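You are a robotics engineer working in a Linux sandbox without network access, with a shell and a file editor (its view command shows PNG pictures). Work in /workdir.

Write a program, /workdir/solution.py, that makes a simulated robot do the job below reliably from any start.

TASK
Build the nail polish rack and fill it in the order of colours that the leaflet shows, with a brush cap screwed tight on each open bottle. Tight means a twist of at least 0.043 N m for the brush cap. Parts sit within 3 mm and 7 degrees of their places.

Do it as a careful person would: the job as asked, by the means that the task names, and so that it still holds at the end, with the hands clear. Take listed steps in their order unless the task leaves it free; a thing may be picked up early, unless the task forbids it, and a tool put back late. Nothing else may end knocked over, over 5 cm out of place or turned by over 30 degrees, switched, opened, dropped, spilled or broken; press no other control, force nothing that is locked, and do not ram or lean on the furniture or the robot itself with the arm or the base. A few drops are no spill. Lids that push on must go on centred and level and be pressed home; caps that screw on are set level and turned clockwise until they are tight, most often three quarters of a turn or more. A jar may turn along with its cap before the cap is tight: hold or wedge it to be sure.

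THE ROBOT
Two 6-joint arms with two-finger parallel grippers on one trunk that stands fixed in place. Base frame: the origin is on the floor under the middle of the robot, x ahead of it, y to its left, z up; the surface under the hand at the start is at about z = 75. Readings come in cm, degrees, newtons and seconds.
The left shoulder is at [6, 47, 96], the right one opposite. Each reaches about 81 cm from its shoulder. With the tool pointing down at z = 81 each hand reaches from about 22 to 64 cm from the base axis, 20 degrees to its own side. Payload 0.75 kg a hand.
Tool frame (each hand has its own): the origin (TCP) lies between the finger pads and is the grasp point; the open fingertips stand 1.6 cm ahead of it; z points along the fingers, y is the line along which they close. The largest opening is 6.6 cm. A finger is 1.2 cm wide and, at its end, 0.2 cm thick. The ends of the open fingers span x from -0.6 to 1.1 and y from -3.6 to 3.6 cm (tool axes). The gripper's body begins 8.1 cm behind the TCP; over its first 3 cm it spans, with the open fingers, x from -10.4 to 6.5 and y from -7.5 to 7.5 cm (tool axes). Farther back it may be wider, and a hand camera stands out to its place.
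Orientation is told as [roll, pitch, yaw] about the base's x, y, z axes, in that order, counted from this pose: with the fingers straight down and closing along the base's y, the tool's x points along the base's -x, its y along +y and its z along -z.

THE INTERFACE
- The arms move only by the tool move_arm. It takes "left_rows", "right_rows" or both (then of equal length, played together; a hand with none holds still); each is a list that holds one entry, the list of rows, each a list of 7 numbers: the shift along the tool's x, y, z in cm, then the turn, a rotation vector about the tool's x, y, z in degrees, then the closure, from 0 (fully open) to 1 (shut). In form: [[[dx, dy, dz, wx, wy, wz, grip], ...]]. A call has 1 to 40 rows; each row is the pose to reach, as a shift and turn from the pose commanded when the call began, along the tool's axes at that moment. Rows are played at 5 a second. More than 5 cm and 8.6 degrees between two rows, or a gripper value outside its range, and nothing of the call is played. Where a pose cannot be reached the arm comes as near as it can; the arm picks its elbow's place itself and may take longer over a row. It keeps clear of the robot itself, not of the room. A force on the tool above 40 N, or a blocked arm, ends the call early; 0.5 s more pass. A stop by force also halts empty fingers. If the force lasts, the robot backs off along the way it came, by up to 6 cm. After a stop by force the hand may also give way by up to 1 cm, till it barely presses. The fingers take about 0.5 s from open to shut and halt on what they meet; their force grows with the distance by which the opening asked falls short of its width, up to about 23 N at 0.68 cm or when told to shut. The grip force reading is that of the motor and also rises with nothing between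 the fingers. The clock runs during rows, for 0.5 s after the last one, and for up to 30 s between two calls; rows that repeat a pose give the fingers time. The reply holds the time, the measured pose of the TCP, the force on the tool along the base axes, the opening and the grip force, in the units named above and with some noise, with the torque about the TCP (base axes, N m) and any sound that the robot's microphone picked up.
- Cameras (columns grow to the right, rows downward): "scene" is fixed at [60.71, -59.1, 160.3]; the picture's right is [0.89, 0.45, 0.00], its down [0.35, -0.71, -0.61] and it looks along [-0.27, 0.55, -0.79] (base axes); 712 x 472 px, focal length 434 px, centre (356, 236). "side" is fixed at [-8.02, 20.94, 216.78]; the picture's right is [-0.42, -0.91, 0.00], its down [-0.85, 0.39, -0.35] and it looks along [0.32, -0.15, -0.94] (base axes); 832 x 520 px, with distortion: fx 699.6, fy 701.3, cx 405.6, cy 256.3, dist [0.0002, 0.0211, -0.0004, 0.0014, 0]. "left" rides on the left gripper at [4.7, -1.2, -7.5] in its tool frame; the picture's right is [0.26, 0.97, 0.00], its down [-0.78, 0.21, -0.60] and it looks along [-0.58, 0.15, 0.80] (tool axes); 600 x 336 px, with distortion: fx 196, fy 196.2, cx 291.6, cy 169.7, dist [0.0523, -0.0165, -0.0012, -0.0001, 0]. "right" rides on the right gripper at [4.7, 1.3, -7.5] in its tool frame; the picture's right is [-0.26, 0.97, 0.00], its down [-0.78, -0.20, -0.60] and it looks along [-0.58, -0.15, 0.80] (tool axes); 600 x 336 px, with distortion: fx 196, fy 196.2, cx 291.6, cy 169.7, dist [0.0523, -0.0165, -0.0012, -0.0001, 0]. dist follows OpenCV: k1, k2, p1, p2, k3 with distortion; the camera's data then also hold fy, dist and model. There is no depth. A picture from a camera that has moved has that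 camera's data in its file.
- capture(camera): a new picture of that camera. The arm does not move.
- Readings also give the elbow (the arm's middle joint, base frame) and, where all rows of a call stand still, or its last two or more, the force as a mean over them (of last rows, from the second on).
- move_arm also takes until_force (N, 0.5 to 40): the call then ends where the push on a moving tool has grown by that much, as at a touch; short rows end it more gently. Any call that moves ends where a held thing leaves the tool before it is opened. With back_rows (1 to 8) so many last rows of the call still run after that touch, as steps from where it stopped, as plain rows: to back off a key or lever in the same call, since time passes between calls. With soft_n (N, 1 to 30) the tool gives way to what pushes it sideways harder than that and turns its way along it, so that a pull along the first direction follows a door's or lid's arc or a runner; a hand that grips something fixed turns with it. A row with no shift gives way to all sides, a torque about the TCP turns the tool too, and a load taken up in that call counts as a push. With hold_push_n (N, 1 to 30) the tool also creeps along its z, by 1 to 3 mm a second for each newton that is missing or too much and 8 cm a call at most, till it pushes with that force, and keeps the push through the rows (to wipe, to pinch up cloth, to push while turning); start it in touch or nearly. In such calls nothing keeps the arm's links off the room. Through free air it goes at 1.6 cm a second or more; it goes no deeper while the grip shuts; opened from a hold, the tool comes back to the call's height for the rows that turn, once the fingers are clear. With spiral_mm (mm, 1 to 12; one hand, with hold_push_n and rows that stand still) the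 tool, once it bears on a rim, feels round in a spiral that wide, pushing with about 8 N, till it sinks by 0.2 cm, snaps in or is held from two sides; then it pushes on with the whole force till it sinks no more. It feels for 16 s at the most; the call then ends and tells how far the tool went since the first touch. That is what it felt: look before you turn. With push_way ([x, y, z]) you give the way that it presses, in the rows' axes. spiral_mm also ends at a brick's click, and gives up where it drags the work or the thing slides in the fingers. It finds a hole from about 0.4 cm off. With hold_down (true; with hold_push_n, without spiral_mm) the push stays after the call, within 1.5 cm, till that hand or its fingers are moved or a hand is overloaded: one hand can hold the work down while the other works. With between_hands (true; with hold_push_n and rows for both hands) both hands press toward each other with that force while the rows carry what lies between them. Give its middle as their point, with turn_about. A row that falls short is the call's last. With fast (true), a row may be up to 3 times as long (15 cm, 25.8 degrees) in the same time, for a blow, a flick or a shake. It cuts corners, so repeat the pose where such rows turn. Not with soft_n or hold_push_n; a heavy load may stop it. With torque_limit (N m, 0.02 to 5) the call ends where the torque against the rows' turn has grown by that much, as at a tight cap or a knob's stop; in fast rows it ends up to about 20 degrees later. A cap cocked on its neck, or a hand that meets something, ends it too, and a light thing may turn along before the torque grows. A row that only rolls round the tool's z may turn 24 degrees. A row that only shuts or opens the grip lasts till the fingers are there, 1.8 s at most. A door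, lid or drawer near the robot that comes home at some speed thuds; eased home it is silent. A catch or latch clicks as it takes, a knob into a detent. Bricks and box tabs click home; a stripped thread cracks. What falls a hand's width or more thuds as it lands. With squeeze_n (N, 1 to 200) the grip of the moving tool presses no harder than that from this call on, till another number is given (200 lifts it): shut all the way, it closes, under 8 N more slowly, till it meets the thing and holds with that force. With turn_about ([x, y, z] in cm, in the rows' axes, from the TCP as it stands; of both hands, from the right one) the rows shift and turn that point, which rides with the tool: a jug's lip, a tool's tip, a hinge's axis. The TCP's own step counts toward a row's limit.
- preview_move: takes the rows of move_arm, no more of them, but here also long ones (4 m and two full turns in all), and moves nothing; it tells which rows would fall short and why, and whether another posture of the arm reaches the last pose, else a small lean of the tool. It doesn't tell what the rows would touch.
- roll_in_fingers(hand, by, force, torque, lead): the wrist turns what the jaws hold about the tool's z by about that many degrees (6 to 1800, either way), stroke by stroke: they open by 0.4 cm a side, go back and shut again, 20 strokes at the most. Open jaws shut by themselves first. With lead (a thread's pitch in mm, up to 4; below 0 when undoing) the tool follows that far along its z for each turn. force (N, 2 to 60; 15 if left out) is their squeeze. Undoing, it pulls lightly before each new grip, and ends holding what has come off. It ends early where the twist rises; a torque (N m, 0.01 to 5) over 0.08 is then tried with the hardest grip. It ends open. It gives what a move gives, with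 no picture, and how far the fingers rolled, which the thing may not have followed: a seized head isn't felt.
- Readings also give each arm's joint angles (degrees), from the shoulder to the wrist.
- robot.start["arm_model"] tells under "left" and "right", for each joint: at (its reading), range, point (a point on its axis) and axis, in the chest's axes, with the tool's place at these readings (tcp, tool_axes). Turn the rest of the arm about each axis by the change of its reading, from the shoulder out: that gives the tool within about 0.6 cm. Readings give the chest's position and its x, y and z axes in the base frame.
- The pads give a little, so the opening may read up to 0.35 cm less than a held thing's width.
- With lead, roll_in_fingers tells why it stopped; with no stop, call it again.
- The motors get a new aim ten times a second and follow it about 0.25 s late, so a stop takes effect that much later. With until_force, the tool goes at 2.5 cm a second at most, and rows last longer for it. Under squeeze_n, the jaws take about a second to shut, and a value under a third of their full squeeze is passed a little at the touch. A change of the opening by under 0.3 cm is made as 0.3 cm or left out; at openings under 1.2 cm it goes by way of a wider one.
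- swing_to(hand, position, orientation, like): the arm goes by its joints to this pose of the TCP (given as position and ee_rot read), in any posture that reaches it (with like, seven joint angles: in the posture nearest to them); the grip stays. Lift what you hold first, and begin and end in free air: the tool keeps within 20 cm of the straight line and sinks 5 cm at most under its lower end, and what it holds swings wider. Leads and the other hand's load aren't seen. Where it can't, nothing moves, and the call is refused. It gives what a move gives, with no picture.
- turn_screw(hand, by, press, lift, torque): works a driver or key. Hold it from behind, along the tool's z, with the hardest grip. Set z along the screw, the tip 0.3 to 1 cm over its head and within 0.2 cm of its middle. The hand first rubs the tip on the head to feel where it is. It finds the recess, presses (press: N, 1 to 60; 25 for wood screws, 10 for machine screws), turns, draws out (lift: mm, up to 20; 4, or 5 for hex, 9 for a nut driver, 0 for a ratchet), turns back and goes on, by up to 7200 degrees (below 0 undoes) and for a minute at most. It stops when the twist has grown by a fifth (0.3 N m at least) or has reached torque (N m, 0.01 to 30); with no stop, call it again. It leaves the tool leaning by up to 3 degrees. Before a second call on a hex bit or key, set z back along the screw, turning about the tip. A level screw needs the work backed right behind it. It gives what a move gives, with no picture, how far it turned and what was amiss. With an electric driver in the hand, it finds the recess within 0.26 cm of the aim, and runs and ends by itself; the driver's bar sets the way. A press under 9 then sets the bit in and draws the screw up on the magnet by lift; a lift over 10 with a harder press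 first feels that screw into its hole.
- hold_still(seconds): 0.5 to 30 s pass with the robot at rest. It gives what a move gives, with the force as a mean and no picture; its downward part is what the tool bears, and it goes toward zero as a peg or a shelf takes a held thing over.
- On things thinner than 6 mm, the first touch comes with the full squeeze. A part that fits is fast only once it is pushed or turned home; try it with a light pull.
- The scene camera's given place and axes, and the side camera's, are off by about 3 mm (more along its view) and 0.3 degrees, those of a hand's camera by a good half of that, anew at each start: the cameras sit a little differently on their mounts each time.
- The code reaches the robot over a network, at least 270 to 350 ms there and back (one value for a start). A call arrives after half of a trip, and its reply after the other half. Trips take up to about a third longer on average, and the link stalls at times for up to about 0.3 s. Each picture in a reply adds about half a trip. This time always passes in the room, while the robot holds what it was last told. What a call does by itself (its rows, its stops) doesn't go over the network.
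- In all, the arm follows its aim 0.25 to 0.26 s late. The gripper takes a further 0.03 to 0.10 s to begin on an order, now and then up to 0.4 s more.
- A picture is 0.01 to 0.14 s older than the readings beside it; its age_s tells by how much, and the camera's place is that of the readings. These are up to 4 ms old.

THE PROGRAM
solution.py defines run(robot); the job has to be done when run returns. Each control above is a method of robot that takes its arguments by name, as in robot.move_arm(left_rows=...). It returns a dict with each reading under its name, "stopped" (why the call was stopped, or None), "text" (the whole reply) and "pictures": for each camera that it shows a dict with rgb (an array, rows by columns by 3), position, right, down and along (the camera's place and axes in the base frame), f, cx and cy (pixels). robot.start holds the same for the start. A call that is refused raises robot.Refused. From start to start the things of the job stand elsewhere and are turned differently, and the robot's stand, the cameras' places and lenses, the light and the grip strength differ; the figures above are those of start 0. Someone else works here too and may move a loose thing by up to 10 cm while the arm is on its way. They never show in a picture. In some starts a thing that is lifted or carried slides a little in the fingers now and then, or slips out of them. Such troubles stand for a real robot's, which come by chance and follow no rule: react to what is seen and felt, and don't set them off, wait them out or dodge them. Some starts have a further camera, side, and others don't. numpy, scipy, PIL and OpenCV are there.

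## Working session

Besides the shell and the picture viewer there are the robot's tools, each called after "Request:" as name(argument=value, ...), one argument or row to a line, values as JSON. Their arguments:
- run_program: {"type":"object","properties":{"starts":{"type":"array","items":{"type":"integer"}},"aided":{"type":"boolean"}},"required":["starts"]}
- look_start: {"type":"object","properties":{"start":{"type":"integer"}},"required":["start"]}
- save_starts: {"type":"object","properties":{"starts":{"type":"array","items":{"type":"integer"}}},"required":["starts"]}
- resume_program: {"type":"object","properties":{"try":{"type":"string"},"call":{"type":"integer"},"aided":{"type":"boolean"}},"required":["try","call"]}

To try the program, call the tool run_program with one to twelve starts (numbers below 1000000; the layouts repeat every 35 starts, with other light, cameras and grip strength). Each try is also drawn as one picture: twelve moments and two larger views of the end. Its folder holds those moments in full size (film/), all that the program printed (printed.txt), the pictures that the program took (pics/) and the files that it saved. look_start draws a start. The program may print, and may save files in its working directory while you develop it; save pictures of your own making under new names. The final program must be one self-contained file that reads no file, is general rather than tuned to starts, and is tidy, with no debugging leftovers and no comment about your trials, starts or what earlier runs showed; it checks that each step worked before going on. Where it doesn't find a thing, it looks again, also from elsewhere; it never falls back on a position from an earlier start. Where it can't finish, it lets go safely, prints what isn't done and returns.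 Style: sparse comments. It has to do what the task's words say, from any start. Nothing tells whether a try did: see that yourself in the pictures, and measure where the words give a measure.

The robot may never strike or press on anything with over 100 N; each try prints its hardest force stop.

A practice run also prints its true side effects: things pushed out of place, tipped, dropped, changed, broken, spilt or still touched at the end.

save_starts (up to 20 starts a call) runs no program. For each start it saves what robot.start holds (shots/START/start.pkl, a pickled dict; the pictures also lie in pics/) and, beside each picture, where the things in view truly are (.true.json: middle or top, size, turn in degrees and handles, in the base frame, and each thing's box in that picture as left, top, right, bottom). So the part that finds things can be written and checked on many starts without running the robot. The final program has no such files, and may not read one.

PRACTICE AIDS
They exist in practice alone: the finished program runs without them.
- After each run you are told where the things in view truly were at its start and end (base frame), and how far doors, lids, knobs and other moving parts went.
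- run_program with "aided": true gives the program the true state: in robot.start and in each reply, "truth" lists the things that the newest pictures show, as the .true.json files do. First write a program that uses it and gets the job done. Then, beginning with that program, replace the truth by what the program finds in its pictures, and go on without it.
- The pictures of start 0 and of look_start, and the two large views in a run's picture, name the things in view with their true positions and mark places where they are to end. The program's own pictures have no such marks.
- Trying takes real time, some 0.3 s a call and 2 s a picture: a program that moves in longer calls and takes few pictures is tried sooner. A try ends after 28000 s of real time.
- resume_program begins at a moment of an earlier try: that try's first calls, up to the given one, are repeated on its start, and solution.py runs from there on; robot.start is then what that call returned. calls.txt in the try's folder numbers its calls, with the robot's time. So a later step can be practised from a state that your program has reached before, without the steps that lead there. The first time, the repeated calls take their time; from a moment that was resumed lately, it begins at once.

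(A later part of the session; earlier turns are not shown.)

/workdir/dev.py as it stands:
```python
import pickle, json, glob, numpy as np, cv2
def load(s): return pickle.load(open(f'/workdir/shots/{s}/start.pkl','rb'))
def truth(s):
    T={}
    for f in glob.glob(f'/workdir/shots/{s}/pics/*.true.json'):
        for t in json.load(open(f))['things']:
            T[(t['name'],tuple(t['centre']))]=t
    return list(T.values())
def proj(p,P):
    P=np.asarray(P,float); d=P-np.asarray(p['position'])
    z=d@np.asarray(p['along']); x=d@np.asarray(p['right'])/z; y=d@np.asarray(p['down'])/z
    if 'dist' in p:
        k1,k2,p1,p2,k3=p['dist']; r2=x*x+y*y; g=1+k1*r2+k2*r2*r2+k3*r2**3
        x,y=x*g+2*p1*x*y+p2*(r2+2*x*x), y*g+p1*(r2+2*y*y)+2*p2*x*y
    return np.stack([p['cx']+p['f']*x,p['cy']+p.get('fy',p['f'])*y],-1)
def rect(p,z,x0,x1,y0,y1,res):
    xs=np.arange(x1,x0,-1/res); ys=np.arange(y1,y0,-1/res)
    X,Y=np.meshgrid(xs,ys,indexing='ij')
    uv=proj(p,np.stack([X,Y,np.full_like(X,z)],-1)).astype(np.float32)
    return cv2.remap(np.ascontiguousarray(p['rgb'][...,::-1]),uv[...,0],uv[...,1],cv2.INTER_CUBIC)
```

```bash
cd /workdir && cat parts/i_plan.py parts/j_handle.py
```

```text
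# ---------------------------------------------------------------- choosing grasps

MOST_TILT = 62


class Grasps:
    """Ways to pinch a thing: tool poses in its frame, with widths and costs. A rough grasp does not lie flat on it."""

    def __init__(self, shape, found, rough=False):
        self.T, self.width, self.cost, self.round = (np.array([f[k] for f in found]) for k in range(4))
        self.own, self.checked, self.rough = Solids([(pose(), shape.solids)]), {}, rough

    def fits(self, k):
        if k not in self.checked:
            self.checked[k] = self.own.distance(apply(self.T[k], gripper_skin(self.width[k] + 0.7)), 0.3).min() > 0.1
        return self.checked[k]


def leaning(closing, tilt):
    """Turn of a tool that closes along a level heading and leans about it."""
    pointing = turn(heading(closing) * tilt) @ -UP
    return frame(pointing, cross(heading(closing), pointing))


def pinches(shape, *families):
    return Grasps(shape, [(pose(leaning(closing, tilt), point) @ shift(-PAD_X, 0, depth - TIP), width, cost, len(closings) > 4)
                          for point, depth, width, closings, leans, cost in families for closing in closings for tilt in leans])


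def rough_grasps(world, thing):
    """Any way to get the fingers round a thing that lies where no clean grasp is to be had."""
    T, found = resting(world, thing), []
    skin = apply(T, np.vstack([skin_of(s, 0.25) for s in thing.shape.solids]))
    middle, axis = apply(T, thing.shape.solids[0, :3]), T[:3, thing.shape.solids[0, 3:6].argmax()]
    above, length = middle[2] - skin[:, 2].min(), thing.shape.solids[0, 3:6].max()
    across = np.arctan2(axis[1], axis[0]) / RAD + 90
    for along, skew, tilt, roll in itertools.product((0, -0.6, 0.6), ALL_ROUND, tilts(60, 12), (0, -12, 12, -24, 24)):
        R, point = leaning(across + skew, tilt) @ rx(roll), middle + along * length * axis
        points = (skin - point) @ R
        sides = points[np.abs(points[:, 0]) < 0.9, 1]
        width = np.ptp(sides)
        depth = min(0.9, (above - 0.15 - 0.5 * abs(R[2, 0]) - (width / 2 + 0.6) * abs(R[2, 1])) / max(-R[2, 2], 0.1))
        if width < OPEN - 0.7 and depth > 0.1:
            tool = pose(R, point) @ shift(-PAD_X, (sides.min() + sides.max()) / 2, depth - TIP)
            askew = abs(wrap(skew, 180))
            found.append((inv(T) @ tool, width, 2 * np.sin(2 * askew * RAD) ** 2 + askew / 90 + abs(along) + 0.9 - depth, False))
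    return Grasps(thing.shape, found, rough=True)


def tilts(most, step=7.5):
    return np.arange(-most, most + (most < 180), step)


BODY_GRASPS = [((0, 0, z), 0.7, 2 * BODY_HALF, SQUARE, tilts(180), cost) for z, cost in ((2.1, 0), (2.55, 0.1), (3.0, 0.4))]
GRASPS = {
    SIDE: pinches(SIDE, *[((0, y, z), 0.9, 0.6, (0, 180), tilts(60), cost)
                          for y, z, cost in ((0.6, -1.0, 0), (2.2, -0.8, 0.2), (-1, -1.2, 0.4), (4, 0.6, 0.6))]),
    TIER: pinches(TIER, *[((x, 0, 0.3), 0.65, 4.2, (90, 270), tilts(60), 0.3 * abs(x)) for x in (0, -1.5, 1.5, -3, 3)]),
    BOTTLE[False]: pinches(BOTTLE[False], *BODY_GRASPS, ((0, 0, 4.4), 0.35, 2 * NECK_RADIUS, ALL_ROUND, tilts(180, 15), 2.5)),
    BOTTLE[True]: pinches(BOTTLE[True], *BODY_GRASPS, *[((0, 0, 5.3), depth, 1.7, ALL_ROUND, tilts(180, 15), cost)
                                                        for depth, cost in ((0.8, 0.8), (0.35, 1.3))]),
    CAP: pinches(CAP, *[((0, 0, z), depth, 1.7, ALL_ROUND, tilts(180), cost) for z, depth, cost in
                        ((1.8, 0.9, 0), (1.8, 0.6, 0.15), (1.8, 0.3, 0.6), (2.8, 0.45, 1.2), (0.7, 0.45, 1.5))])}
GRASPED = 'side', 'tier', 'bottle', 'cap'
SKIN_MARGIN = np.minimum(0.08 + 0.05 * (TIP - gripper_skin(0)[:, 2]), 0.8)


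def way_out(T):
    """Upward, but between the fingers."""
    return unit(UP - T[2, 1] * T[:3, 1])


def backed(T, height):
    return shift(height * way_out(T)) @ T


def clearance(solids, T, opening):
    """The room that the hand has at T and on its way there."""
    skin = apply(T, gripper_skin(opening))
    room = (solids.distance(skin, 1.4) - SKIN_MARGIN).min()
    for height in (0.9, 2.0, 4.0):
        if room > -0.3:
            room = min(room, (solids.distance(skin + height * way_out(T), 1.4) - SKIN_MARGIN).min())
    return room


class Station:
    """A pose of a thing, with what it costs to take it there, or to let it go at a goal."""

    def __init__(self, grasps, solids, T=None, goal=None):
        T, weight = (goal.T, 1.0 if goal.mouths else 0.5) if goal else (T, 0.5)
        self.T, self.solids, self.taking, self.goal = T, solids, goal is None, goal
        self.grasps, self.costs, self.rooms = grasps, {}, {}
        self.tools = T @ self.grasps.T
        tilt = np.arccos(np.clip(-self.tools[:, 2, 2], -1, 1)) / RAD
        self.least = np.where(tilt < MOST_TILT, weight * (tilt / 40) ** 2 + (self.tools[:, 2, 1] / 0.35) ** 2, np.inf)

    def opening(self, k):
        """The best opening for a grasp and the room that it leaves."""
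        if k not in self.rooms:
            best = (-np.inf, 0)
            for extra in (1.8, 1.2, 0.8) if self.taking else (1.2, 0.7):
                opening = min(self.grasps.width[k] + extra, OPEN)
                inside = extra / 2 - (0.25 if self.taking else 0)
                if inside > best[0]:
                    best = max(best, (min(clearance(self.solids, self.tools[k], opening), inside), opening))
            self.rooms[k] = best
        return self.rooms[k]

    def cost(self, arm, k):
        if (arm, k) not in self.costs:
            self.costs[arm, k] = self.least[k] + self.strain(arm, k)
        return self.costs[arm, k]

    def strain(self, arm, k):
        q = arm.solve(self.tools[k])
        reach = joint_room(q)
        if reach < 0 or joint_room(arm.solve(backed(self.tools[k], 5))) < -3 or not self.grasps.fits(k):
            return np.inf
        room = self.opening(k)[0]
        if room < -0.15 or self.solids.distance(forearm_skin(arm, q)).min() < 1.5:
            return np.inf
        return max(0, 1 - reach / 14) ** 2 * 1.5 + max(0, 1 - room / 0.4) ** 2 * 1.5


class Leg:
    """One carry: which hand takes a thing how, and where it sets it down."""

    def __init__(self, cost=np.inf, arm=None, k=None, start=None, end=None):
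        self.cost = self.total = cost
        self.arm, self.k, self.start, self.end = arm, k, start, end


def best_leg(world, start, ends, bound=np.inf, shunned=()):
    least = np.array([start.least + end.least + start.grasps.cost for end in ends])
    best = Leg(bound)
    for index in np.argsort(least, None):
        e, k = divmod(int(index), least.shape[1])
        if least[e, k] >= best.cost:
            break
        for arm in world.arms.values():
            cost = start.grasps.cost[k] + start.cost(arm, k)
            cost += sum(1.5 for hand, T in shunned if hand is arm and gap(T, start.tools[k])[1] < 25)
            if cost + ends[e].least[k] < best.cost:
                cost += ends[e].cost(arm, k)
                if cost < best.cost:
                    best = Leg(cost, arm, k, start, ends[e])
    return best


# ---------------------------------------------------------------- places

SIDE_HEIGHT, ROW_Y = BASE_TOP - SIDE_FOOT, np.mean(SLOT_Y)
CAP_REST, EXTRA_LEG = 0.68, 2.5


class Place:
    """Where a thing is to go. Its point lead meets a rim at each of the heights in mouths."""

    def __init__(self, holder, local, lead=(0, 0, 0), mouths=(), sway=0.0, twirl=0.0, slack=0.3, final=True):
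        self.holder, self.local, self.lead, self.mouths = holder, local, np.array(lead, float), mouths
        self.sway, self.twirl, self.slack, self.final = sway, twirl, slack, final

    @property
    def T(self):
        return self.local if self.holder is None else self.holder.T @ self.local

    def offset(self, thing):
        return apply(thing.T, self.lead) - apply(self.T, self.lead)

    def rise(self, thing):
        """How far any part of the thing stands above where it belongs."""
        ends = thing.shape.skin * (0, 0, 1) if thing.kind == 'cap' else thing.shape.skin
        return (apply(thing.T, ends) - apply(self.T, ends))[:, 2].max()


def tier_pose(row):
    return shift(0, ROW_Y + row * ROW_PITCH, SIDE_HEIGHT + SIDE_STEP + row * ROW_RISE + 0.8)


def pocket_pose(row, column):
    return tier_pose(row) @ shift(column * POCKET_PITCH, 0, 0.8 - POCKET_DEPTH)


def side_places(base, x):
    return [Place(base, shift(x, ROW_Y, SIDE_HEIGHT), (0, 0, -4.4), [1.0], 0.12, 3)]


def tier_places(base, row):
    return [Place(base, tier_pose(row) @ pose(rz(a)), (0, 0, -0.8), [TAB_HEIGHT], 0.15, 6) for a in (0, 180)]


def bottle_places(tier, row, column):
    pocket = inv(tier.place.local) @ pocket_pose(row, column)
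    return [Place(tier, pocket @ pose(rz(a)), mouths=[POCKET_DEPTH], twirl=20) for a in SQUARE]


def cap_places(bottle):
    mouths = np.array([NECK_TOP - BRUSH_TIP, NECK_TOP]) - CAP_SEAT - CAP_REST
    return [Place(bottle, flat(0, 0, CAP_SEAT + CAP_REST, a), (0, 0, BRUSH_TIP), list(mouths), slack=0.65) for a in ALL_ROUND]


def levelled(R):
    """The nearest orientation with one axis upright."""
    k = np.abs(R[2]).argmax()
    axis = R[:, k] * np.sign(R[2, k])
    return turn(unit(cross(axis, UP)) * angle(axis, UP)) @ R


def rest_places(world, thing, count=6):
    """Groups of like places at which a thing can be set down on the way, in the open."""
    if thing.kind == 'side':
        tray = world.all('tray')[0]
        return [[Place(tray, inv(tray.T) @ T, (0, 0, -4.4), [1.0], 0.12, 3, final=False)] for T in holder_poses(world, thing)]
    skin = thing.shape.skin - thing.shape.solids[0, :3]
    radius = np.linalg.norm(skin, axis=1).max()
    others = Solids([(t.T, t.shape.solids[t.kind == 'tray':]) for t in world.things if t is not thing]
                    + world.fixtures[1:] + world.kept_free + [(pose(), ROOM[1:])])
    spots = patch(world.middle, (-14, 12), (-42, 42), 1.5, TABLE + 1).reshape(-1, 3)
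    ring = np.array([heading(a) for a in range(0, 360, 20)]) * min(radius + 0.3, 4.5)
    worth = others.distance(spots, radius + 5) - radius
    worth = np.where((worth > 0.8) & (np.ptp(ground(world, spots[:, None] + ring), axis=1) == 0), worth, -np.inf)
    worth -= 0.04 * np.linalg.norm(spots - world.all('base')[0].at, axis=1)
    upright = [[rz(a + b) for b in SQUARE] for a in (0, 30, 60)] * (thing.kind == 'bottle')
    lying = [[rz(a) @ levelled(thing.T[:3, :3])] for a in range(0, 360, 45)]
    if thing.kind != 'tier' and abs(thing.T[2, 2]) > 0.7:
        lying = [] if upright else [[rz(a) @ ry(90) @ rz(b) for b in ALL_ROUND] for a in range(0, 360, 90)]
    groups = []
    for _ in range(count):
        if worth.max() > -np.inf:
            spot = spots[worth.argmax()]
            worth -= np.maximum(0, 1 - np.linalg.norm(spots - spot, axis=1) / 14) * 8
            for group in upright + lying:
                hull = skin @ group[0].T + spot
                at = spot + UP * (ground(world, hull) - hull[:, 2]).max()
                if np.ptp(ground(world, hull)) == 0 and hull[:, 0].min() > world.edge + 2:
                    middle = thing.shape.solids[0, :3]
                    groups.append([Place(None, pose(R, at) @ shift(-middle), middle, slack=0.8, final=False) for R in group])
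    return groups


def resting(world, thing):
    """The pose of a thing, lifted out of the ground."""
    hull = apply(thing.T, thing.shape.skin)
    return shift(0, 0, max(0, (ground(world, hull) - hull[:, 2]).max()) * (thing.kind in ('bottle', 'cap'))) @ thing.T


def plan(world, thing, places=(), shunned=(), directly=False, ignoring=()):
    """The first leg of the cheapest way to one of the places; with no places, to a free spot."""
    solids, grasps = world.obstacles(without=[thing, *ignoring]), GRASPS[thing.shape]
    start, ends = Station(grasps, solids, resting(world, thing)), [Station(grasps, solids, goal=place) for place in places]
    best = best_leg(world, start, ends, shunned=shunned) if ends else Leg()
    if directly or best.cost < EXTRA_LEG + 1.5:
        return best
    for group in rest_places(world, thing):
        first = best_leg(world, start, [Station(grasps, solids, goal=place) for place in group], best.total - EXTRA_LEG, shunned)
        if first.arm:
            left = best.total - EXTRA_LEG - first.cost
            second = best_leg(world, Station(grasps, solids, group[0].T), ends, min(left, 15)).cost if ends else 0
            first.total = first.cost + EXTRA_LEG + second + (abs(group[0].T[2, 2]) < 0.7) * (thing.kind == 'bottle')
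            if first.total < best.total:
                best = first
    return best


def plan_fetch(world, thing, shunned=()):
    """A leg that brings a thing into the open with a rough grasp, the same side up."""
    solids, grasps = world.obstacles(without=[thing]), rough_grasps(world, thing)
    up = levelled(thing.T[:3, :3])[2]
    ends = [Station(grasps, solids, goal=place) for place, *_ in rest_places(world, thing) if place.T[2, :3] @ up > 0.99]
    return best_leg(world, Station(grasps, solids, resting(world, thing)), ends, shunned=shunned) if ends else Leg()


# ---------------------------------------------------------------- taking things and putting them down

PECKS = 0.15 * np.array([(0, 0), (0, 0), (1, 0), (-1, 0), (0, 1), (0, -1), (0, 0)])


def confirm(world, thing, views, spread):
    """Look for a thing where it should be, then around there."""
    found = world.track(thing, views)
    if found is False:
        thing.doubt(spread)
        found = world.track(thing, views, 0.6)
    return found


def check_on(world, thing, views, spread=(0.6, 0.6, 0.2, 3, 3, 12)):
    if confirm(world, thing, views, spread) is False:
        raise Lost(thing)


def descend(world, arm, thing, grasp, width, opening):
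    """Go down by sight till the thing is between the fingers. Gives the tool's miss in its own axes."""
    def tool(height):
        return backed(thing.T @ grasp, height)

    world.park(arm.other)
    arm.open_to(opening)
    world.go(arm, tool(5.5))
    for height, step in ((2.0, 0.8), (0, 0.5)):
        thing.doubt((0.05, 0.05, 0.02, 0.3, 0.3, 1))
        check_on(world, thing, world.look(arm))
        if height and norm(arm.miss(tool(5.5))) > 0.5:
            arm.line(tool(5.0))
        if not height and opening - width < 1:
            arm.line(tool(1.2))
            arm.trim(tool(1.2), 0.07)
        arm.line(tool(height), step)
    arm.trim(tool(0), 0.14, tries=3)
    log('at grasp', arm.miss(tool(0)), state(arm))  #dbg
    return untwist(inv(arm.T) @ thing.T @ grasp)


def pinch(world, arm, thing, grasp, width, opening):
    miss = descend(world, arm, thing, grasp, width, opening)
    if norm(miss[:3]) > 0.6 or not arm.shut_on(width):
        arm.release(opening)
        arm.line(backed(arm.T, 5))
        raise Lost(thing, 'is not between the fingers')
    return miss


def take(world, thing, leg):
    arm, grasps, k = leg.arm, leg.start.grasps, leg.k
    miss = pinch(world, arm, thing, grasps.T[k], grasps.width[k], leg.start.opening(k)[1])
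    thing.put(twist(miss * (1, 0, 1, 0, 1, 0)) @ inv(grasps.T[k]), (0.12, 0.03, 0.12, 1.2, 2.5, 4 if grasps.round[k] else 1.2), arm)
    arm.held, thing.place = thing, None
    arm.line(shift(0, 0, 1.6) @ arm.T, 0.5)
    arm.line(backed(arm.T, 2.5))
    check_hold(world, arm, [arm])
    log('in hand', untwist(thing.local @ grasps.T[k]), thing.spread_from(arm, (0, 0, 0)), arm.width)  #dbg


def fetch(world, thing, leg):
    """Move a thing into the open with a light, rough grasp, and see how it has come to lie."""
    arm, grasps, k = leg.arm, leg.start.grasps, leg.k
    opening = leg.start.opening(k)[1]
    descend(world, arm, thing, grasps.T[k], grasps.width[k], opening)
    arm.shut_on(grasps.width[k], 10)
    log('rough', grasps.width[k], arm.width)  #dbg
    thing.hand_over(arm)
    arm.held, arm.held_width = thing, 0.6
    if arm.width > 0.25:
        tool = leg.end.goal.T @ inv(thing.local)
        arm.line(backed(arm.T, 4), 0.5)
        world.go(arm, backed(tool, 3), 0.6)
        arm.line(shift(0, 0, 0.1) @ tool, 0.4)
    let_go(arm, None, min(max(opening, arm.width + 2), OPEN))
    seek(world, thing, thing.middle, 6)


def check_hold(world, arm, eyes):
    """See how the hand holds its thing now."""
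    views = world.look(*eyes)
    arm.held.doubt((0.03, 0.005, 0.03, 0.1, 0.6, 0.1))
    confirm(world, arm.held, views, (0.4, 0.02, 0.4, 1, 10, 1))
    return views


def put(world, thing, leg):
    arm, place = leg.arm, leg.end.goal
    eyes = [arm]

    def tool(height, aside=(0, 0)):
        return shift(aside[0], aside[1], height) @ place.T @ inv(thing.local)

    def height():
        return place.offset(thing)[2]

    def observe(watch):
        if watch and len(eyes) == 1 and world.turn_to(arm.other, thing, arm.view):
            eyes.append(arm.other)
        views = check_hold(world, arm, eyes)
        if place.holder and place.holder.kind == 'bottle':
            world.track(place.holder, views)

    def press(to, aside, force, sway=0.0):
        before = height()
        arm.press(tool(to, aside), apply(thing.T, place.lead), force, sway, sway * place.twirl)
        log('press', to, force, sway, place.offset(thing), state(arm))  #dbg
        return before - height()

    def enter(mouth, aside):
        inside = mouth - min(0.4, mouth / 2)
        arm.line(tool(mouth + 0.3, aside), 0.4)
        arm.trim(tool(mouth + 0.3, aside), 0.08, apply(thing.local, place.lead), weights=(1, 1, 0.3))
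        log('near', place.offset(thing))  #dbg
        press(mouth - 0.5, aside, 0, place.sway)
        for force in (1.5, 2.5):
            if height() > inside:
                press(height() - 0.2, aside, force, 0.2)
        return height() < inside

    def sink():
        force = 1.0 if place.mouths else 0.0
        while height() > 0.05 and force < (6 if place.mouths else 3):
            sway = 0.15 * (bool(place.mouths) and force > 1 and height() > 0.2)
            if press(max(height() - 0.4, -0.15), place.offset(thing), force, sway) < 0.1:
                force += 2
        arm.line(arm.T, free=False)

    top = max(place.mouths, default=0)
    world.go(arm, tool(top + 3))
    observe(False)
    for attempt, aside in enumerate(PECKS @ place.T[:2, :2].T):
        arm.line(tool(top + 0.9), 0.5)
        observe(place.mouths and (thing.kind != 'bottle' or attempt))
        log('hover', place.offset(thing), thing.spread_from(place.holder or arm, place.lead))  #dbg
        if all(enter(mouth, aside) for mouth in place.mouths):
            sink()
        thing.doubt((0.05, 0.01, 0.05, 0.5, 2, 0.5))
        observe(False)
        log('sunk', place.offset(thing), gap(thing.T, place.T)[1], place.rise(thing))  #dbg
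        if place.rise(thing) < place.slack:
            let_go(arm, place.holder if place.final else None, leg.end.opening(leg.k)[1])
            thing.place = place if place.final else None
            return check_on(world, thing, world.look(*eyes))
        arm.line(tool(top + 0.5, place.offset(thing)), 0.3)
    arm.line(tool(top + 3))
    raise Failed(f'the {thing} does not go in')


def let_go(arm, holder, opening):
    thing, arm.held = arm.held, None
    thing.hand_over(holder)
    arm.release(opening)
    arm.line(backed(arm.T, 5), 0.6)
    thing.doubt((0.1, 0.1, 0.1, 1.5, 1.5, 1))
```

```bash
cd /workdir && cat parts/k_survey.py parts/l_site.py parts/m_screw.py
```

```text
# ---------------------------------------------------------------- the first look round

ON_TABLE, LEAFLET_SPREAD = (1, 1, 0.02, 0.03, 0.03, 2), (1, 1, 0.3, 0.5, 1, 1.5)
# Beyond the workplace stand other people's things.
CLUTTER = np.array([solid((36, 90), both(120), (0, 22)), solid((-25, 36), (60, 120), (0, 12)), solid((-25, 36), (-120, -66), (0, 10))])


def find_tray(world, tray, side, views):
    plan = Plan((44, 0), 62, TRAY_TOP, 0.5)
    slopes = plan.slopes(views, 0.6) * (plan.points[..., 1:2] * side > -2)
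    return world.settle(tray, [T for _, T in scan(plan, slopes, TRAY_PATTERN, range(-8, 9, 2), 2)], ON_TABLE, views, 0.4)


def find_base(world, base, views, near, reach):
    plan = Plan(near, reach + 14, TABLE + 2 * BASE_TOP, 0.25)
    found = scan(plan, plan.slopes(views, 0.3), BASE_PATTERN, range(0, 360, 4), 2)
    reverse = shift(0, 2 * ROW_Y, 0) @ pose(rz(180))
    guesses = [shift(0, 0, -BASE_TOP) @ T @ way for _, T in found for way in (pose(), reverse)]
    if any(thing.holder is base for thing in world.things):
        guesses += [shift(x, y, 0) @ base.T for x, y in itertools.product((-1.5, 0, 1.5), repeat=2)]
    return world.settle(base, guesses, (0.6, 0.6, 0.02, 0.03, 0.03, 3), views)


def find_tier(world, tier, views, near, reach):
    plan = Plan(near, reach + 10, TRAY_TOP + 1.4, 0.2)
    others = Solids([(t.T, t.shape.solids) for t in world.all('tier')])
    for _, T in scan(plan, plan.slopes(views, 0.25), TIER_PATTERN, range(0, 180, 3), 9):
        T[2, 3] = ground(world, apply(T, [(-5, 0, 0), (5, 0, 0)])).mean() + 0.8
        if others.distance(apply(T, [(-6, 0, 0), (0, 0, 0), (6, 0, 0)])).min() > 0.8:
            if world.settle(tier, [T], (0.3, 0.3, 0.3, 4, 4, 2), views):
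                return True
    return False


def holder_poses(world, side):
    """The ways in which a side can stand in a free holder."""
    poses = [world.all('tray')[0].T @ flat(x, y, 4.5, yaw) for x, y in HOLDERS for yaw in (-90, 90)]
    return [T for T in poses if all(norm(t.at - T[:3, 3]) > 4 for t in world.all('side') if t is not side)]


def find_side(world, side, views):
    return world.settle(side, holder_poses(world, side), (0.4, 0.15, 0.1, 1, 1, 1), views, 0.35)


def find(world, thing, views, near, reach):
    """Search the pictures for a thing within some reach of a point."""
    if thing.kind == 'base':
        return find_base(world, thing, views, near, reach)
    thing.put(NOWHERE, ROUGHLY)
    if thing.kind == 'tier':
        found = find_tier(world, thing, views, near, reach)
    elif thing.kind == 'side':
        found = find_side(world, thing, views)
    else:
        found = find_small(world, thing, views, patch(near, both(reach), both(reach), 0.4, TABLE + 1.9))
    if not found:
        thing.put(NOWHERE, ROUGHLY)
    log('find', str(thing), found, thing.at, angle(thing.T[:3, 2], UP))  #dbg
    return found


def seek(world, thing, near, reach=11):
    """Look for a thing round a point, then farther off and with the other hand."""
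    if thing.kind != 'base':
        thing.put(NOWHERE, ROUGHLY)
    world.unseen.append((shift(near[0], near[1], TABLE), np.array([solid(both(40), both(40), (0, 9))])))
    try:
        arms = sorted(world.arms.values(), key=lambda arm: norm(near - SHOULDER[arm.name]))
        views = []
        for arm, farther, count in ((arms[0], 0, 4), (arms[0], 10, 6), (arms[1], 10, 5), (arms[0], 25, 10), (arms[1], 25, 8)):
            points = patch(near, both(reach + farther), both(reach + farther), 3).reshape(-1, 3)
            world.park(arm.other)
            views += cover(world, arm, points[points[:, 0] > world.edge], count)
            if find(world, thing, views, near, reach + farther):
                return
    finally:
        world.unseen.pop()
    raise Failed(f'the {thing} cannot be found')


def glance(world, arm, q):
    world.go(arm, q)
    view = arm.look()
    for kind in ('base', 'tray', 'tier', 'side'):
        for mark in world.all(kind):
            world.track(mark, [view], 0.6)
    return view


def towards(arm, point):
    return unit((SHOULDER[arm.name] - point) * (1, 1, 0))


def learn_arm(world, arm, mark):
    """Look at one thing with the wrist turned in several ways."""
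    views = []
    for distance, roll in ((32, 0), (32, 70), (30, 140), (28, -130), (28, -60)):
        solids = world.obstacles(arm)
        for share, lean in itertools.product((1, 0.75), (0.5, 0.8, 0.2, 1.2)):
            q = world.viewpoint(arm, solids, mark.at, distance, UP + lean * towards(arm, mark.at), roll * share)
            if q is not None:
                views.append(glance(world, arm, q))
                if len(views) < 4:
                    world.find_fingers(arm, views[-1])
                break
    return views


def cover(world, arm, points, count, distance=25):
    """Pictures that between them show each of the points from several sides."""
    arm.open_to(OPEN)
    points = points.reshape(-1, 3)
    solids, view = world.obstacles(arm), copy.copy(arm.look())
    view.arm, options = None, []
    for target, lean, roll in itertools.product(points[::len(points) // 30 + 1], (0, 0.5), range(0, 360, 45)):
        q = world.viewpoint(arm, solids, target, distance, UP + lean * towards(arm, target), roll)
        if q is not None:
            view.given = arm.pose_of(q) @ arm.eye
            seen, ray = apply(inv(view.given), points), unit(points - view.given[:3, 3])
            far = np.linalg.norm(seen, axis=1)
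            good = view.shows(view.pixels(seen)) * (seen[:, 2] > 0.55 * far) * (distance / far) ** 2 * -ray[:, 2]
            options.append((q, good[:, None, None] * (np.eye(3) - ray[:, None] * ray[:, :, None])))
    known, chosen, views = np.tile(0.1 * np.eye(3), (len(points), 1, 1)), [], []
    for _ in range(min(count, len(options))):
        k = np.argmin([np.linalg.inv(known + more).trace(axis1=1, axis2=2).sum() for _, more in options])
        q, more = options.pop(k)
        known += more
        chosen.append(q)
    while chosen:
        views.append(glance(world, arm, chosen.pop(np.argmin([np.abs(q - arm.q).max() for q in chosen]))))
    return views


def face_leaflet(world, arm, leaflet, asides):
    target, front = apply(leaflet.T, MAP_MIDDLE), leaflet.T[:3, 2]
    solids, views = world.obstacles(arm), []
    for aside in asides:
        for distance, rise, roll in itertools.product((17, 20, 24, 28), (0.3, 0.8, 1.5), (0, 180, 45, -45, 90, -90, 135, -135)):
            q = world.viewpoint(arm, solids, target, distance, front + rise * UP + aside * EY, roll, 2)
            if q is not None:
                views.append(glance(world, arm, q))
                break
    return views


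def find_workplace(world):
    """Find the trays and the base from afar; if need be, with the arms swung aside and their cameras too."""
    left, right = (world.add('tray', TRAY[name], NOWHERE, ON_TABLE) for name in ('left', 'right'))
    base = world.add('base', BASE, NOWHERE, ON_TABLE)
    for swing in (0, 35, -35):
        for arm in world.arms.values():
            arm.sweep([world.raised(arm, arm.q, 6), PARKED[arm.name] + np.sign(SHOULDER[arm.name][1]) * swing * np.eye(6)[0]])
        views = world.fixed_views() + [arm.look() for arm in world.arms.values() if swing]
        if find_tray(world, left, 1, views) and find_tray(world, right, -1, views):
            world.middle = (left.at + right.at) / 2
            if find_base(world, base, views, world.middle, 12):
                return base
    raise Failed('the base and the trays are not in sight')


def find_order(world, leaflet, views):
    left, right = world.arms.values()
    for arm, asides in ((right, (0.3, -0.3)), (right, (0, 0.6)), (left, (0, 0.3, 0.6))):
        views += face_leaflet(world, arm, leaflet, asides)
        world.settle(leaflet, [leaflet.T], LEAFLET_SPREAD, views, 0.3)
        order = read_leaflet(leaflet, views)
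        if order:
            return order
    raise Failed('the leaflet cannot be read')


def survey(world):
    """Find everything, and learn from it where the hands truly are. Gives each colour's pocket."""
    left, right = world.arms.values()
    base, trays = find_workplace(world), world.all('tray')
    middle = world.middle
    world.unseen = [(shift(middle), np.array([solid((-25, 50), both(75), (0, 10))]))]
    leaflet = world.add('leaflet', LEAFLET, flat(middle[0] + 18.4, middle[1], TABLE + 0.4, -90) @ pose(rx(60)), LEAFLET_SPREAD)
    parts = [world.add(kind, shape, NOWHERE, ROUGHLY) for kind, shape in [('tier', TIER)] * 3 + [('side', SIDE)] * 2]

    views = learn_arm(world, left, base) + cover(world, left, patch(trays[0].at, (-18, 24), (-14, 16), 3), 5)
    missing = [(part, trays[0].at) for part in parts if not find(world, part, views[-5:] if part.kind == 'tier' else views, trays[0].at, 20)]
    learn_white(world, left, views)
    world.park(left)

    others, views = views, learn_arm(world, right, base)
    world.settle(leaflet, [leaflet.T], LEAFLET_SPREAD, others + views, 0.3)
    views += cover(world, right, patch(middle, (-21, 29), (-54, -2), 3), 12)
    learn_white(world, right, views)
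    order = find_order(world, leaflet, views)
    world.edge = find_table_edge(world, others + views)
    find_dryer(world, views)
    heap = middle + (4, -27, 0)
    bottles = [world.add('bottle', BOTTLE[True], NOWHERE, ROUGHLY, colour) for colour in PAINTS]
    missing += [(bottle, heap) for bottle in bottles if not find(world, bottle, views, heap, 32)]
    for thing, near in missing:
        seek(world, thing, near, 20)
    for cap in [world.add('cap', CAP, NOWHERE, ROUGHLY) for bottle in bottles if bottle.shape is BOTTLE[False]]:
        if not find(world, cap, views, heap, 32):
            seek(world, cap, heap, 20)
    world.unseen = [(shift(middle), CLUTTER)]
    world.park(right)
    world.views = others, views  #dbg
    return order


# ---------------------------------------------------------------- where to build

STRIP, STRIP_OPENING = 1.47, 1.95
BASE_GRASPS = pinches(BASE, *[((x, y, BASE_TOP), 0.75, STRIP, (0, 180), tilts(30), 0.05 * abs(y))
                              for x in both(10 - STRIP / 2) for y in (-2.2, 1.2, 4.6)])


def site_cost(sites, order, open_colours):
    """How hard it is for the hands to reach all places of a rack that stands at each of these poses."""
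    def effort(name, point, ways, most=44):
        leans = np.array([heading(a) * np.sin(t * RAD) + np.cos(t * RAD) * UP for a in ways for t in range(0, most + 1, 11)])
        wrists = (point + HAND * leans) @ sites[:, :3, :3].transpose(0, 2, 1) + sites[:, None, :3, 3]
        far = np.linalg.norm(wrists - SHOULDER[name], axis=2)
        return (2 * (1 - leans[:, 2] ** 2) + (np.maximum(far - 55.5, 0) / 2.4) ** 2 + 20 * (far > 59)).min(1)

    def either(first, second, *how):
        return np.minimum(effort(first, *how), effort(second, *how) + 3)

    cost = sum(either('left', 'right', np.array([x, ROW_Y + 0.6, 3.9]), (90, 270)) for x in both(SLOT_X))
    cost += sum(either('left', 'right', tier_pose(row)[:3, 3] + 1.3 * UP, (0, 180)) for row in (-1, 0, 1))
    for colour, (row, column) in order.items():
        floor = pocket_pose(row, column)[:3, 3]
        cost += 0.6 * either('right', 'left', floor + 3 * UP, SQUARE if row == 1 else (0, 180, 270), 33)
        if colour in open_colours:
            cost += 2 * np.minimum(*(effort(name, floor + 6.7 * UP, [0], 0) for name in SHOULDER))
    return cost


def choose_site(world, base, order):
    """A better pose for the base with the hand and grasp that drag it there and the things in its way, or None."""
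    turns = np.arange(-90, 91, 10)
    spots = patch((world.edge, world.middle[1]), (8, 24), (-7, 7), 1, base.at[2]).reshape(-1, 3)
    sites = np.array([base.T] + [flat(*p, yaw_of(base.T) + a) for p in spots for a in turns])
    effort = np.r_[-1, (0.05 * np.linalg.norm(spots - base.at, axis=1)[:, None] + np.abs(turns) / 60).ravel()]
    costs = site_cost(sites, order, [b.colour for b in world.all('bottle') if b.shape is BOTTLE[False]]) + effort
    overhang = world.edge + 0.5 - sites[:, 0, 3] + np.abs(sites[:, 0, :2]) @ BASE.solids[0, 3:5]
    costs += np.maximum(overhang, 0) ** 2 + np.maximum(31 - sites[:, 0, 3], 0) ** 2 / 4
    loose = [t for t in world.things if t.kind in GRASPED and t.place is None]
    fixed = Solids([(t.T, t.shape.solids) for t in world.things if t is not base and t not in loose] + [(pose(), ROOM[1:])])
    outline = BASE.skin[BASE.skin[:, 2] < -0.7]
    least_room = min(fixed.distance(apply(base.T, outline)).min() - 0.2, 1.2)
    best = (costs[0], None)
    for cost, site in sorted(zip(costs[1:], sites[1:]), key=lambda c: c[0]):
        if cost >= best[0]:
            break
        way = [between(base.T, site, s) for s in np.linspace(0, 1, 7)]
        if fixed.distance(apply(site, outline)).min() < 1.2 or min(fixed.distance(apply(T, outline)).min() for T in way) < least_room:
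            continue
        swept = Solids([(T, BASE.solids) for T in way])
        blocking = [t for t in loose if swept.distance(apply(t.T, t.shape.skin)).min() < 0.7]
        cost += 0.8 * len(blocking)
        if cost < best[0]:
            grasp = drag_grasp(world, world.obstacles(without=[base, *blocking]), way)
            if grasp and cost + grasp[0] < best[0]:
                best = (cost + grasp[0], (way, *grasp[1:], blocking))
    log('site', costs[0], best[0], best[1] and (best[1][0][-1][:2, 3], wrap(yaw_of(best[1][0][-1]) - yaw_of(base.T)), best[1][1].name, [str(t) for t in best[1][3]]))  #dbg
    return best[1]


def drag_grasp(world, solids, way):
    """The cost, hand and grasp by which the strip beside a slot can be led along these poses, or None."""
    costs = BASE_GRASPS.cost + 2 * (1 - BASE_GRASPS.T[:, 2, 2] ** 2)
    for k, arm in itertools.product(np.argsort(costs), world.arms.values()):
        tools, path = [T @ BASE_GRASPS.T[k] for T in way], []
        for T in [backed(tools[0], 5.5), *tools, backed(tools[-1], 5)]:
            path.append(arm.solve(T))
            if joint_room(path[-1]) < 3:
                break
        else:
            if np.abs(np.diff(path, axis=0)).max() < 45 and all(clearance(solids, T, STRIP_OPENING) > 0.2 for T in tools):
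                return costs[k], arm, BASE_GRASPS.T[k]
    return None


def drag(world, base, arm, grasp, site):
    pinch(world, arm, base, grasp, STRIP, STRIP_OPENING)
    held, start = inv(base.T) @ arm.T, base.T
    far, turned = gap(start, site)
    shares = np.linspace(0, 1, int(far / 0.6 + turned / 3) + 3)[1:]
    path = [arm.solve(between(start, site, s) @ held) for s in shares]
    arm.follow([q for q in path if q is not None], False)
    arm.line(arm.T, free=False)
    reached = arm.T @ inv(held)
    arm.release(STRIP_OPENING)
    arm.line(backed(arm.T, 5), 0.6)
    base.put(flat(*reached[:2, 3], start[2, 3], yaw_of(reached)), (0.7, 0.7, 0.02, 0.03, 0.03, 5))
    world.turn_to(arm, base)
    check_on(world, base, world.look(arm), (1.5, 1.5, 0, 0, 0, 8))
    log('dragged', base.at - site[:3, 3], wrap(yaw_of(base.T) - yaw_of(site)))  #dbg


# ---------------------------------------------------------------- screwing a cap on

PITCH, CAP_WIDTH, ROLL_OPENING = 0.33, 1.65, 3.4
ROLL_LIMIT, SCREW_SQUEEZE, TIGHT = 158, 15, 0.07


class Twister:
    """A hand that stands straight over a bottle and rolls about the bottle's axis."""

    def __init__(self, world, cap, bottle):
        self.world, self.cap, self.bottle = world, cap, bottle
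        self.arm = min(world.arms.values(), key=lambda arm: norm(bottle.at - SHOULDER[arm.name]))

    def gap(self):
        """How far the cap is above its seat."""
        return self.cap.middle[2] - CAP_LENGTH / 2 - self.bottle.place.T[2, 3] - CAP_SEAT

    def joints(self, roll, gap):
        """Joint angles with the wrist at a roll and the fingers round a cap that is so far above its seat."""
        at = apply(self.bottle.T, (0, 0, NECK_TOP))
        at[2] = self.bottle.place.T[2, 3] + CAP_SEAT + gap + 1.2 + TIP
        yaw = 0
        for _ in range(3):
            q = self.arm.solve(pose(rz(yaw) @ FINGERS_DOWN, at) @ shift(-PAD_X, 0, 0))
            if q is None:
                raise Failed(f'the hand does not reach over the {self.bottle}')
            yaw += wrap(q[5] - roll)
        return q

    def look(self):
        self.cap.doubt((0.05, 0.05, 0.15, 2, 2, 0))
        views = self.world.look(self.arm)
        self.world.track(self.bottle, views)
        check_on(self.world, self.cap, views, (0.2, 0.2, 0.4, 8, 8, 0))

    def roll(self, to, gap, lead=PITCH, step=8.0, **options):
        """Roll with the other joints kept at the same edge of their play. True if the twist stopped it."""
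        arm, start = self.arm, self.arm.q[5]
        offset = arm.command - self.joints(start, gap)
        rolls = np.linspace(start, to, int(abs(to - start) / step) + 2)[1:]
        commands = [self.joints(roll, gap - lead * (roll - start) / 360) + offset for roll in rolls]
        return any(arm.send(commands[k:k + 40], **options)['stopped'] for k in range(0, len(commands), 40))

    def grip(self, roll, gap):
        arm = self.arm
        tool = arm.pose_of(self.joints(roll, gap))
        arm.line(shift(0, 0, 0.6) @ tool, 0.5)
        arm.trim(shift(0, 0, 0.6) @ tool, 0.1, weights=(1, 1, 0.2))
        arm.line(tool, 0.25)
        log('twister', arm.miss(tool), gap)  #dbg
        if not arm.shut_on(CAP_WIDTH, SCREW_SQUEEZE):
            arm.release(ROLL_OPENING)
            arm.line(shift(0, 0, 5) @ arm.T)
            raise Lost(self.cap, 'is not between the fingers')

    def lift(self, roll):
        """Let go, rise and roll the wrist."""
        self.arm.release(ROLL_OPENING)
        self.arm.line(shift(0, 0, 3) @ self.arm.T, 0.7)
        self.arm.sweep([np.r_[self.arm.q[:5], roll]], 1.0)

    def stroke(self, gap):
        """Turn clockwise as far as the wrist goes. True if the cap holds against two tries at the full twist."""
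        arm, stops = self.arm, []
        while arm.q[5] < ROLL_LIMIT - 25 and len(stops) < 8:
            gap -= PITCH * (arm.q[5] - (stops[-1] if stops else -ROLL_LIMIT)) / 360
            if not self.roll(ROLL_LIMIT, gap, step=3 if stops else 8, torque_limit=TIGHT):
                return False
            stops.append(arm.q[5])
            log('twist stop', stops, state(arm))  #dbg
            if len(stops) > 2 and stops[-1] - stops[-3] < 45:
                return True
        return False


def screw(world, cap, bottle):
    hand = Twister(world, cap, bottle)
    arm = hand.arm
    world.park(arm.other)
    arm.open_to(ROLL_OPENING)
    world.go(arm, hand.joints(-ROLL_LIMIT, hand.gap() + 3))
    hand.look()
    for _ in range(8):
        gap = np.clip(hand.gap(), 0, 1.1)
        hand.grip(-ROLL_LIMIT, gap)
        holds = hand.stroke(gap)
        cap.put(shift(0, 0, CAP_SEAT + max(gap - PITCH * (arm.q[5] + ROLL_LIMIT) / 360, 0)), (0.04, 0.04, 0.15, 1, 1, 1), bottle)
        hand.lift(arm.q[5] if holds else -ROLL_LIMIT)
        hand.look()
        log('stroke', str(bottle), holds, gap, hand.gap(), cap.local[:3, 3], angle(cap.local[:3, 2], UP))  #dbg
        checkpoint('stroke')  #dbg
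        if holds and hand.gap() < 0.22:
            return
        if holds:
            hand.lift(ROLL_LIMIT)
            hand.grip(ROLL_LIMIT, hand.gap())
            hand.roll(-ROLL_LIMIT, hand.gap(), lead=0)
            hand.lift(-ROLL_LIMIT)
            hand.look()
    raise Failed(f'the cap on the {bottle} does not tighten')
```

```bash
cd /workdir && cat parts/n_job.py src/dev.py src/harness.py build.py lg; ls runs v
```

```text
# ---------------------------------------------------------------- the job

DOUBTFUL = 12


def straighten(cap):
    """A cap is round: roll its frame so that the grasps of a lying one lie level."""
    if cap.kind == 'cap' and abs(cap.T[2, 2]) < 0.8:
        cap.put(cap.T @ pose(rz(np.arctan2(-cap.T[2, 1], -cap.T[2, 0]) / RAD)), (0.15, 0.15, 0.1, 2, 2, 2))


class Job:
    def __init__(self, robot):
        self.world = World(robot)
        self.order, self.shunned, self.tight = {}, [], set()

    def persist(self, step, *args, tries=6):
        """Do a step; after a mishap, free the hands, find what is lost and try again."""
        for attempt in range(tries):
            try:
                return step(*args)
            except Failed as trouble:
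                log('TROUBLE', str(trouble))  #dbg
                if attempt == tries - 1:
                    raise
                self.recover(trouble)

    def recover(self, trouble):
        world = self.world
        for _ in range(4):
            try:
                for arm in world.arms.values():
                    self.empty(arm)
                if isinstance(trouble, Lost):
                    trouble.thing.place = None
                    seek(world, trouble.thing, trouble.near)
                return
            except Lost as more:
                log('TROUBLE', str(more))  #dbg
                seek(world, more.thing, more.near)

    def empty(self, arm):
        """Set down what a hand holds at a free spot."""
        thing = arm.held
        if thing:
            solids, best = self.world.obstacles(without=[thing]), Leg()
            k = np.argmin([sum(np.divide(gap(inv(thing.local), T), (1, 10))) for T in GRASPS[thing.shape].T])
            for place in itertools.chain(*rest_places(self.world, thing)):
                end = Station(GRASPS[thing.shape], solids, goal=place)
                best = min(best, Leg(end.cost(arm, k), arm, k, None, end), key=lambda leg: leg.cost)
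            if best.arm is None:
                raise Failed(f'there is no room to set the {thing} down')
            put(self.world, thing, best)

    def carry(self, thing, leg):
        log('LEG', str(thing), leg.arm.name, leg.cost, leg.total, 'ROUGH' * leg.start.grasps.rough, leg.end.goal.final, 'w', leg.start.grasps.width[leg.k], 'tilts', angle(leg.start.tools[leg.k][:3, 2], -UP), angle(leg.end.tools[leg.k][:3, 2], -UP), np.array([leg.start.opening(leg.k), leg.end.opening(leg.k)]).ravel())  #dbg
        self.shunned.append((leg.arm, leg.start.tools[leg.k]))
        if leg.start.grasps.rough:
            fetch(self.world, thing, leg)
        else:
            take(self.world, thing, leg)
            put(self.world, thing, leg)
            self.shunned.clear()
        log('END', str(thing), leg.end.goal.offset(thing), gap(thing.T, leg.end.goal.T)[1], true_of(self.world, thing))  #dbg
        checkpoint('carried ' + str(thing))  #dbg

    def set_aside(self, things):
        """Move the first of these things that can be moved to a free spot."""
        for planner, thing in itertools.product((plan, plan_fetch), things):
            straighten(thing)
            leg = planner(self.world, thing, shunned=self.shunned)
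            if leg.arm:
                return self.carry(thing, leg)
        raise Failed(f'the {things[0]} cannot be taken')

    def neighbours(self, thing, point):
        loose = [t for t in self.world.things if t.kind in GRASPED and t.place is None and t is not thing]
        far = {t: np.linalg.norm(apply(t.T, t.shape.skin) - point, axis=1).min() for t in loose}
        return sorted((t for t in loose if far[t] < 13), key=far.get)

    def make_way(self, thing, places):
        """Move what keeps the hand from a thing or from its place; or else the thing itself, into the open."""
        near = self.neighbours(thing, thing.middle) + self.neighbours(thing, places[0].T[:3, 3])
        for ignoring in [[t] for t in near[:4]] + [near] * (len(near) > 1):
            if plan(self.world, thing, places, self.shunned, ignoring=ignoring).total < DOUBTFUL:
                return self.set_aside(ignoring)
        leg = plan_fetch(self.world, thing, self.shunned)
        if leg.arm:
            return self.carry(thing, leg)
        self.set_aside(near + [thing])

    def fill(self, things, places):
        """Bring one of these things to one of these places."""
        world = self.world
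        for attempt in range(8):
            loose = [t for t in things if t.place is None]
            for thing in loose:
                straighten(thing)
            legs = {t: plan(world, t, places, self.shunned, True) for t in loose}
            if min(leg.total for leg in legs.values()) > EXTRA_LEG + 1.5:
                legs = {t: plan(world, t, places, self.shunned) for t in loose}
            thing = min(loose, key=lambda t: legs[t].total)
            if legs[thing].arm is None:
                self.make_way(loose[attempt % len(loose)], places)
                continue
            self.carry(thing, legs[thing])
            if thing.place:
                return thing
        raise Failed(f'no way was found to put the {thing} in its place')

    def seated(self, kind, places):
        """The thing that sits at one of these places, put there now if there is none."""
        things = self.world.all(kind) if isinstance(kind, str) else [kind]
        there = [t for t in things if t.place and t.holder is places[0].holder and norm(t.place.T[:3, 3] - places[0].T[:3, 3]) < 1]
        return there[0] if there else self.fill(things, places)

    def place_base(self):
        """Drag the base to where both hands can work on it."""
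        world = self.world
        base = world.all('base')[0]
        for _ in range(10):
            site = choose_site(world, base, self.order)
            if site is None:
                break
            way, arm, grasp, blocking = site
            world.kept_free = [(T, BASE.solids + (0, 0, 0, 2, 2, 0, 0)) for T in way]
            if blocking:
                self.set_aside(blocking)
            else:
                drag(world, base, arm, grasp, way[-1])
                checkpoint('dragged')  #dbg
        world.kept_free = []

    def build(self):
        world = self.world
        base = world.all('base')[0]

        def farthest_first(name, places_of, keys):
            return sorted(keys, key=lambda key: -norm(places_of(key)[0].T[:3, 3] - SHOULDER[name]))

        for x in farthest_first('left', functools.partial(side_places, base), both(SLOT_X)):
            self.persist(self.seated, 'side', side_places(base, x))
        tiers = {row: self.persist(self.seated, 'tier', tier_places(base, row)) for row in (-1, 0, 1)}
        bottles = {bottle: self.order[bottle.colour] for bottle in world.all('bottle')}

        def pocket(bottle):
            return bottle_places(tiers[bottles[bottle][0]], *bottles[bottle])

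        for row in (1, 0, -1):
            for bottle in farthest_first('right', pocket, [b for b in bottles if bottles[b][0] == row]):
                self.persist(self.seated, bottle, pocket(bottle))
        uncapped = [b for b in bottles if b.shape is BOTTLE[False]]
        for bottle in sorted(farthest_first('right', pocket, uncapped), key=lambda b: bottles[b][0]):
            self.persist(self.close, bottle)

    def close(self, bottle):
        cap = self.seated('cap', cap_places(bottle))
        if cap not in self.tight:
            screw(self.world, cap, bottle)
            self.tight.add(cap)
            checkpoint('screwed')  #dbg

    def do(self):
        self.order = survey(self.world)
        checkpoint('surveyed')  #dbg
        self.persist(self.place_base)
        self.build()
        for arm in self.world.arms.values():
            self.world.park(arm)
def state(a):
    r = a.robot.last; h = a.name
    return 'F %s w %.2f' % (np.round(r.get(h + '_mean force', r[h + '_ft_force']), 0), a.width)
NAMES = {'tier': 'pocket tier', 'side': 'stepped side', 'base': 'polish rack base', 'bottle': 'polish bottle', 'cap': 'brush cap'}
def true_of(W, t):
    T = W.robot.truth
    if not T: return ''
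    B = [x for x in T if x['name'] == NAMES['base']]; L = [x for x in T if x['name'] == NAMES[t.kind]]
    if not B or not L: return 'unseen'
    fix = flat(*B[0]['centre'], B[0]['yaw']) @ inv(W.all('base')[0].T)
    c = (0, 0, {'bottle': 3.55 if t.shape is BOTTLE[True] else 2.4, 'cap': .5}.get(t.kind, 0))
    goal = t.T if t.place is None else t.place.T if t.kind != 'bottle' else W.all('base')[0].T @ t.holder.place.local @ t.place.local
    c = apply(fix @ goal, c); u = min(L, key=lambda x: norm(x['centre'] - c))
    return 'TRUE %s tilt %.1f' % (u['centre'] - c, u['tilt']) if norm(u['centre'] - c) < 3 else 'unseen'
def run(robot):
    global JOB, survey
    JOB = job = resumed(robot) or Job(Counted(robot))
    if job.order: survey = lambda w: job.order
    if any(t.place for t in job.world.things): Job.place_base = lambda s: None
    try:
        job.do(); print('DONE'); log('DONE', job.world.robot.time)
    except Exception as e:
        log(traceback.format_exc()); print('FAIL', e); checkpoint('failed')
import pickle, os, io, time, traceback
np.set_printoptions(precision=2, suppress=True, linewidth=200)
LOGF = None
def log(*a):
    global LOGF
    if LOGF is None: LOGF = open('log.txt', 'w')
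    print(*[('%.2f' % x if isinstance(x, float) else x) for x in a], file=LOGF, flush=True)
def registry():
    r = {k: v for k, v in globals().items() if isinstance(v, (type, Shape)) and getattr(v, '__module__', __name__) == Shape.__module__}
    for k, d in globals().items():
        if isinstance(d, dict) and not k.startswith('_'):
            r.update({f'{k}[{j}]': v for j, v in d.items() if isinstance(v, Shape)})
    return r
class Counted:
    def __init__(s, robot, n=0): s.r = robot; s.n = n; s.start = robot.start; s.Refused = robot.Refused; s.truth = robot.start.get('truth'); s.time = 0; s.last = None
    def __getattr__(s, k):
        f = getattr(s.r, k)
        def call(**a):
            s.n += 1; r = f(**a); s.last = r if 'left_ft_force' in r else s.last; s.time = r.get('time', s.time)
            if r.get('truth'): s.truth = r['truth']
            if r.get('stopped'): log('   #%d stopped:' % s.n, r['stopped'])
            for l in r['text'].split('\n'):
                if l and not l.startswith(('time','left_','right_','left joints','right joints','chest','truth','stops so','stopped')) and k!='capture': log('   #%d' % s.n, l[:400])
            return r
        return call
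def dump(obj, path):
    reg = {id(v): k for k, v in registry().items()}
    class P(pickle.Pickler):
        def persistent_id(s, o):
            if isinstance(o, (Counted,)): return 'robot'
            return reg.get(id(o))
    with open(path, 'wb') as f: P(f).dump(obj)
def undump(path, robot):
    reg = dict(registry(), robot=robot)
    class U(pickle.Unpickler):
        def persistent_load(s, k): return reg[k]
    return U(open(path, 'rb')).load()
JOB = None
def checkpoint(name):
    R = JOB.world.robot
    dump(JOB, 'ck_%04d.pkl' % R.n); log('== ck', R.n, name, 't=%.0f' % R.time, 'cpu=%.0f' % time.process_time()); JOB.world.views = None
def resumed(robot):
    if robot.start.get('time', 1) == 0: return None
    d, n = open('/workdir/resume.txt').read().split()
    return undump('/workdir/runs/%s/ck_%04d.pkl' % (d, int(n)), Counted(robot, int(n)))
import sys,glob
parts=sorted(glob.glob('/workdir/parts/[a-z]_*.py'))
def source(extra=(),debug=True):
    s=''.join(open(p).read() for p in parts)
    if not debug: s=''.join(l for l in s.splitlines(True) if not l.rstrip().endswith('#dbg'))
    return s+''.join('\n\n'+open('/workdir/'+e).read() for e in extra)
if __name__=='__main__':
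    open('/workdir/solution.py','w').write(source(sys.argv[1:],len(sys.argv)>1))
#!/bin/bash
# lg RUN [grep pattern]
f=$(ls -d /workdir/runs/$1*| head -1)/log.txt
grep -E "${2:-.}" $f | sed -E 's/miss None //; s/ e \[[^]]*\]//; s/np.float64\(([-0-9.]{1,5})[0-9]*\)/\1/g; s/  */ /g; s/\[ /[/g; s/([ [-])0\./\1./g' | cut -c1-${3:-150}
runs:
003_start0
004_start0
004_start22
004_start5
005_start0
005_start26
005_start3
006_start0
007_start0
007_start23
008_start0
009_start0
010_start0
011_start0
012_start0
013_start0
014_start0
015_start0
016_start0
017_start0
018_start0
019_start0
020_start0
021_start0
022_start0
023_start0
024_start0
025_start0
026_start0
027_start0
028_start0
029_start0
030_start0
031_start0
032_start0
033_start0
034_start0
035_start1
035_start5
035_start9
036_start1
036_start9
037_start3
038_start0
038_start10
038_start11
038_start13
038_start15
038_start16
038_start2
038_start22
038_start26
038_start4
038_start6
038_start7
039_start1
039_start12
039_start14
039_start17
039_start18
039_start19
039_start20
039_start21
039_start3
039_start5
039_start8
039_start9
040_start15
040_start19

v:
a.png
b.png
b1.py
b2.py
b3.py
c.png
c1.py
c2.py
c3.py
c4.py
col.pkl
d1.py
d2.py
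dry.npy
e1.py
e2.py
l.txt
lib_src.py
o1.txt
o2.txt
p1.py
p2.py
p3.py
s1.py
s2.py
s3.py
s4.py
s5.py
s6.py
s7.py
s8.py
sh.py
st.py
t1.py
t2.py
t3.py
t3b.py
t4.py
u1.py
u2.py
u3.py
u4.py
u5.py
u6.py
u7.py
w0.pkl
w10.pkl
w11.pkl
w13.pkl
w15.pkl
w16.pkl
w2.pkl
w22.pkl
w26.pkl
w4.pkl
w6.pkl
w7.pkl
```

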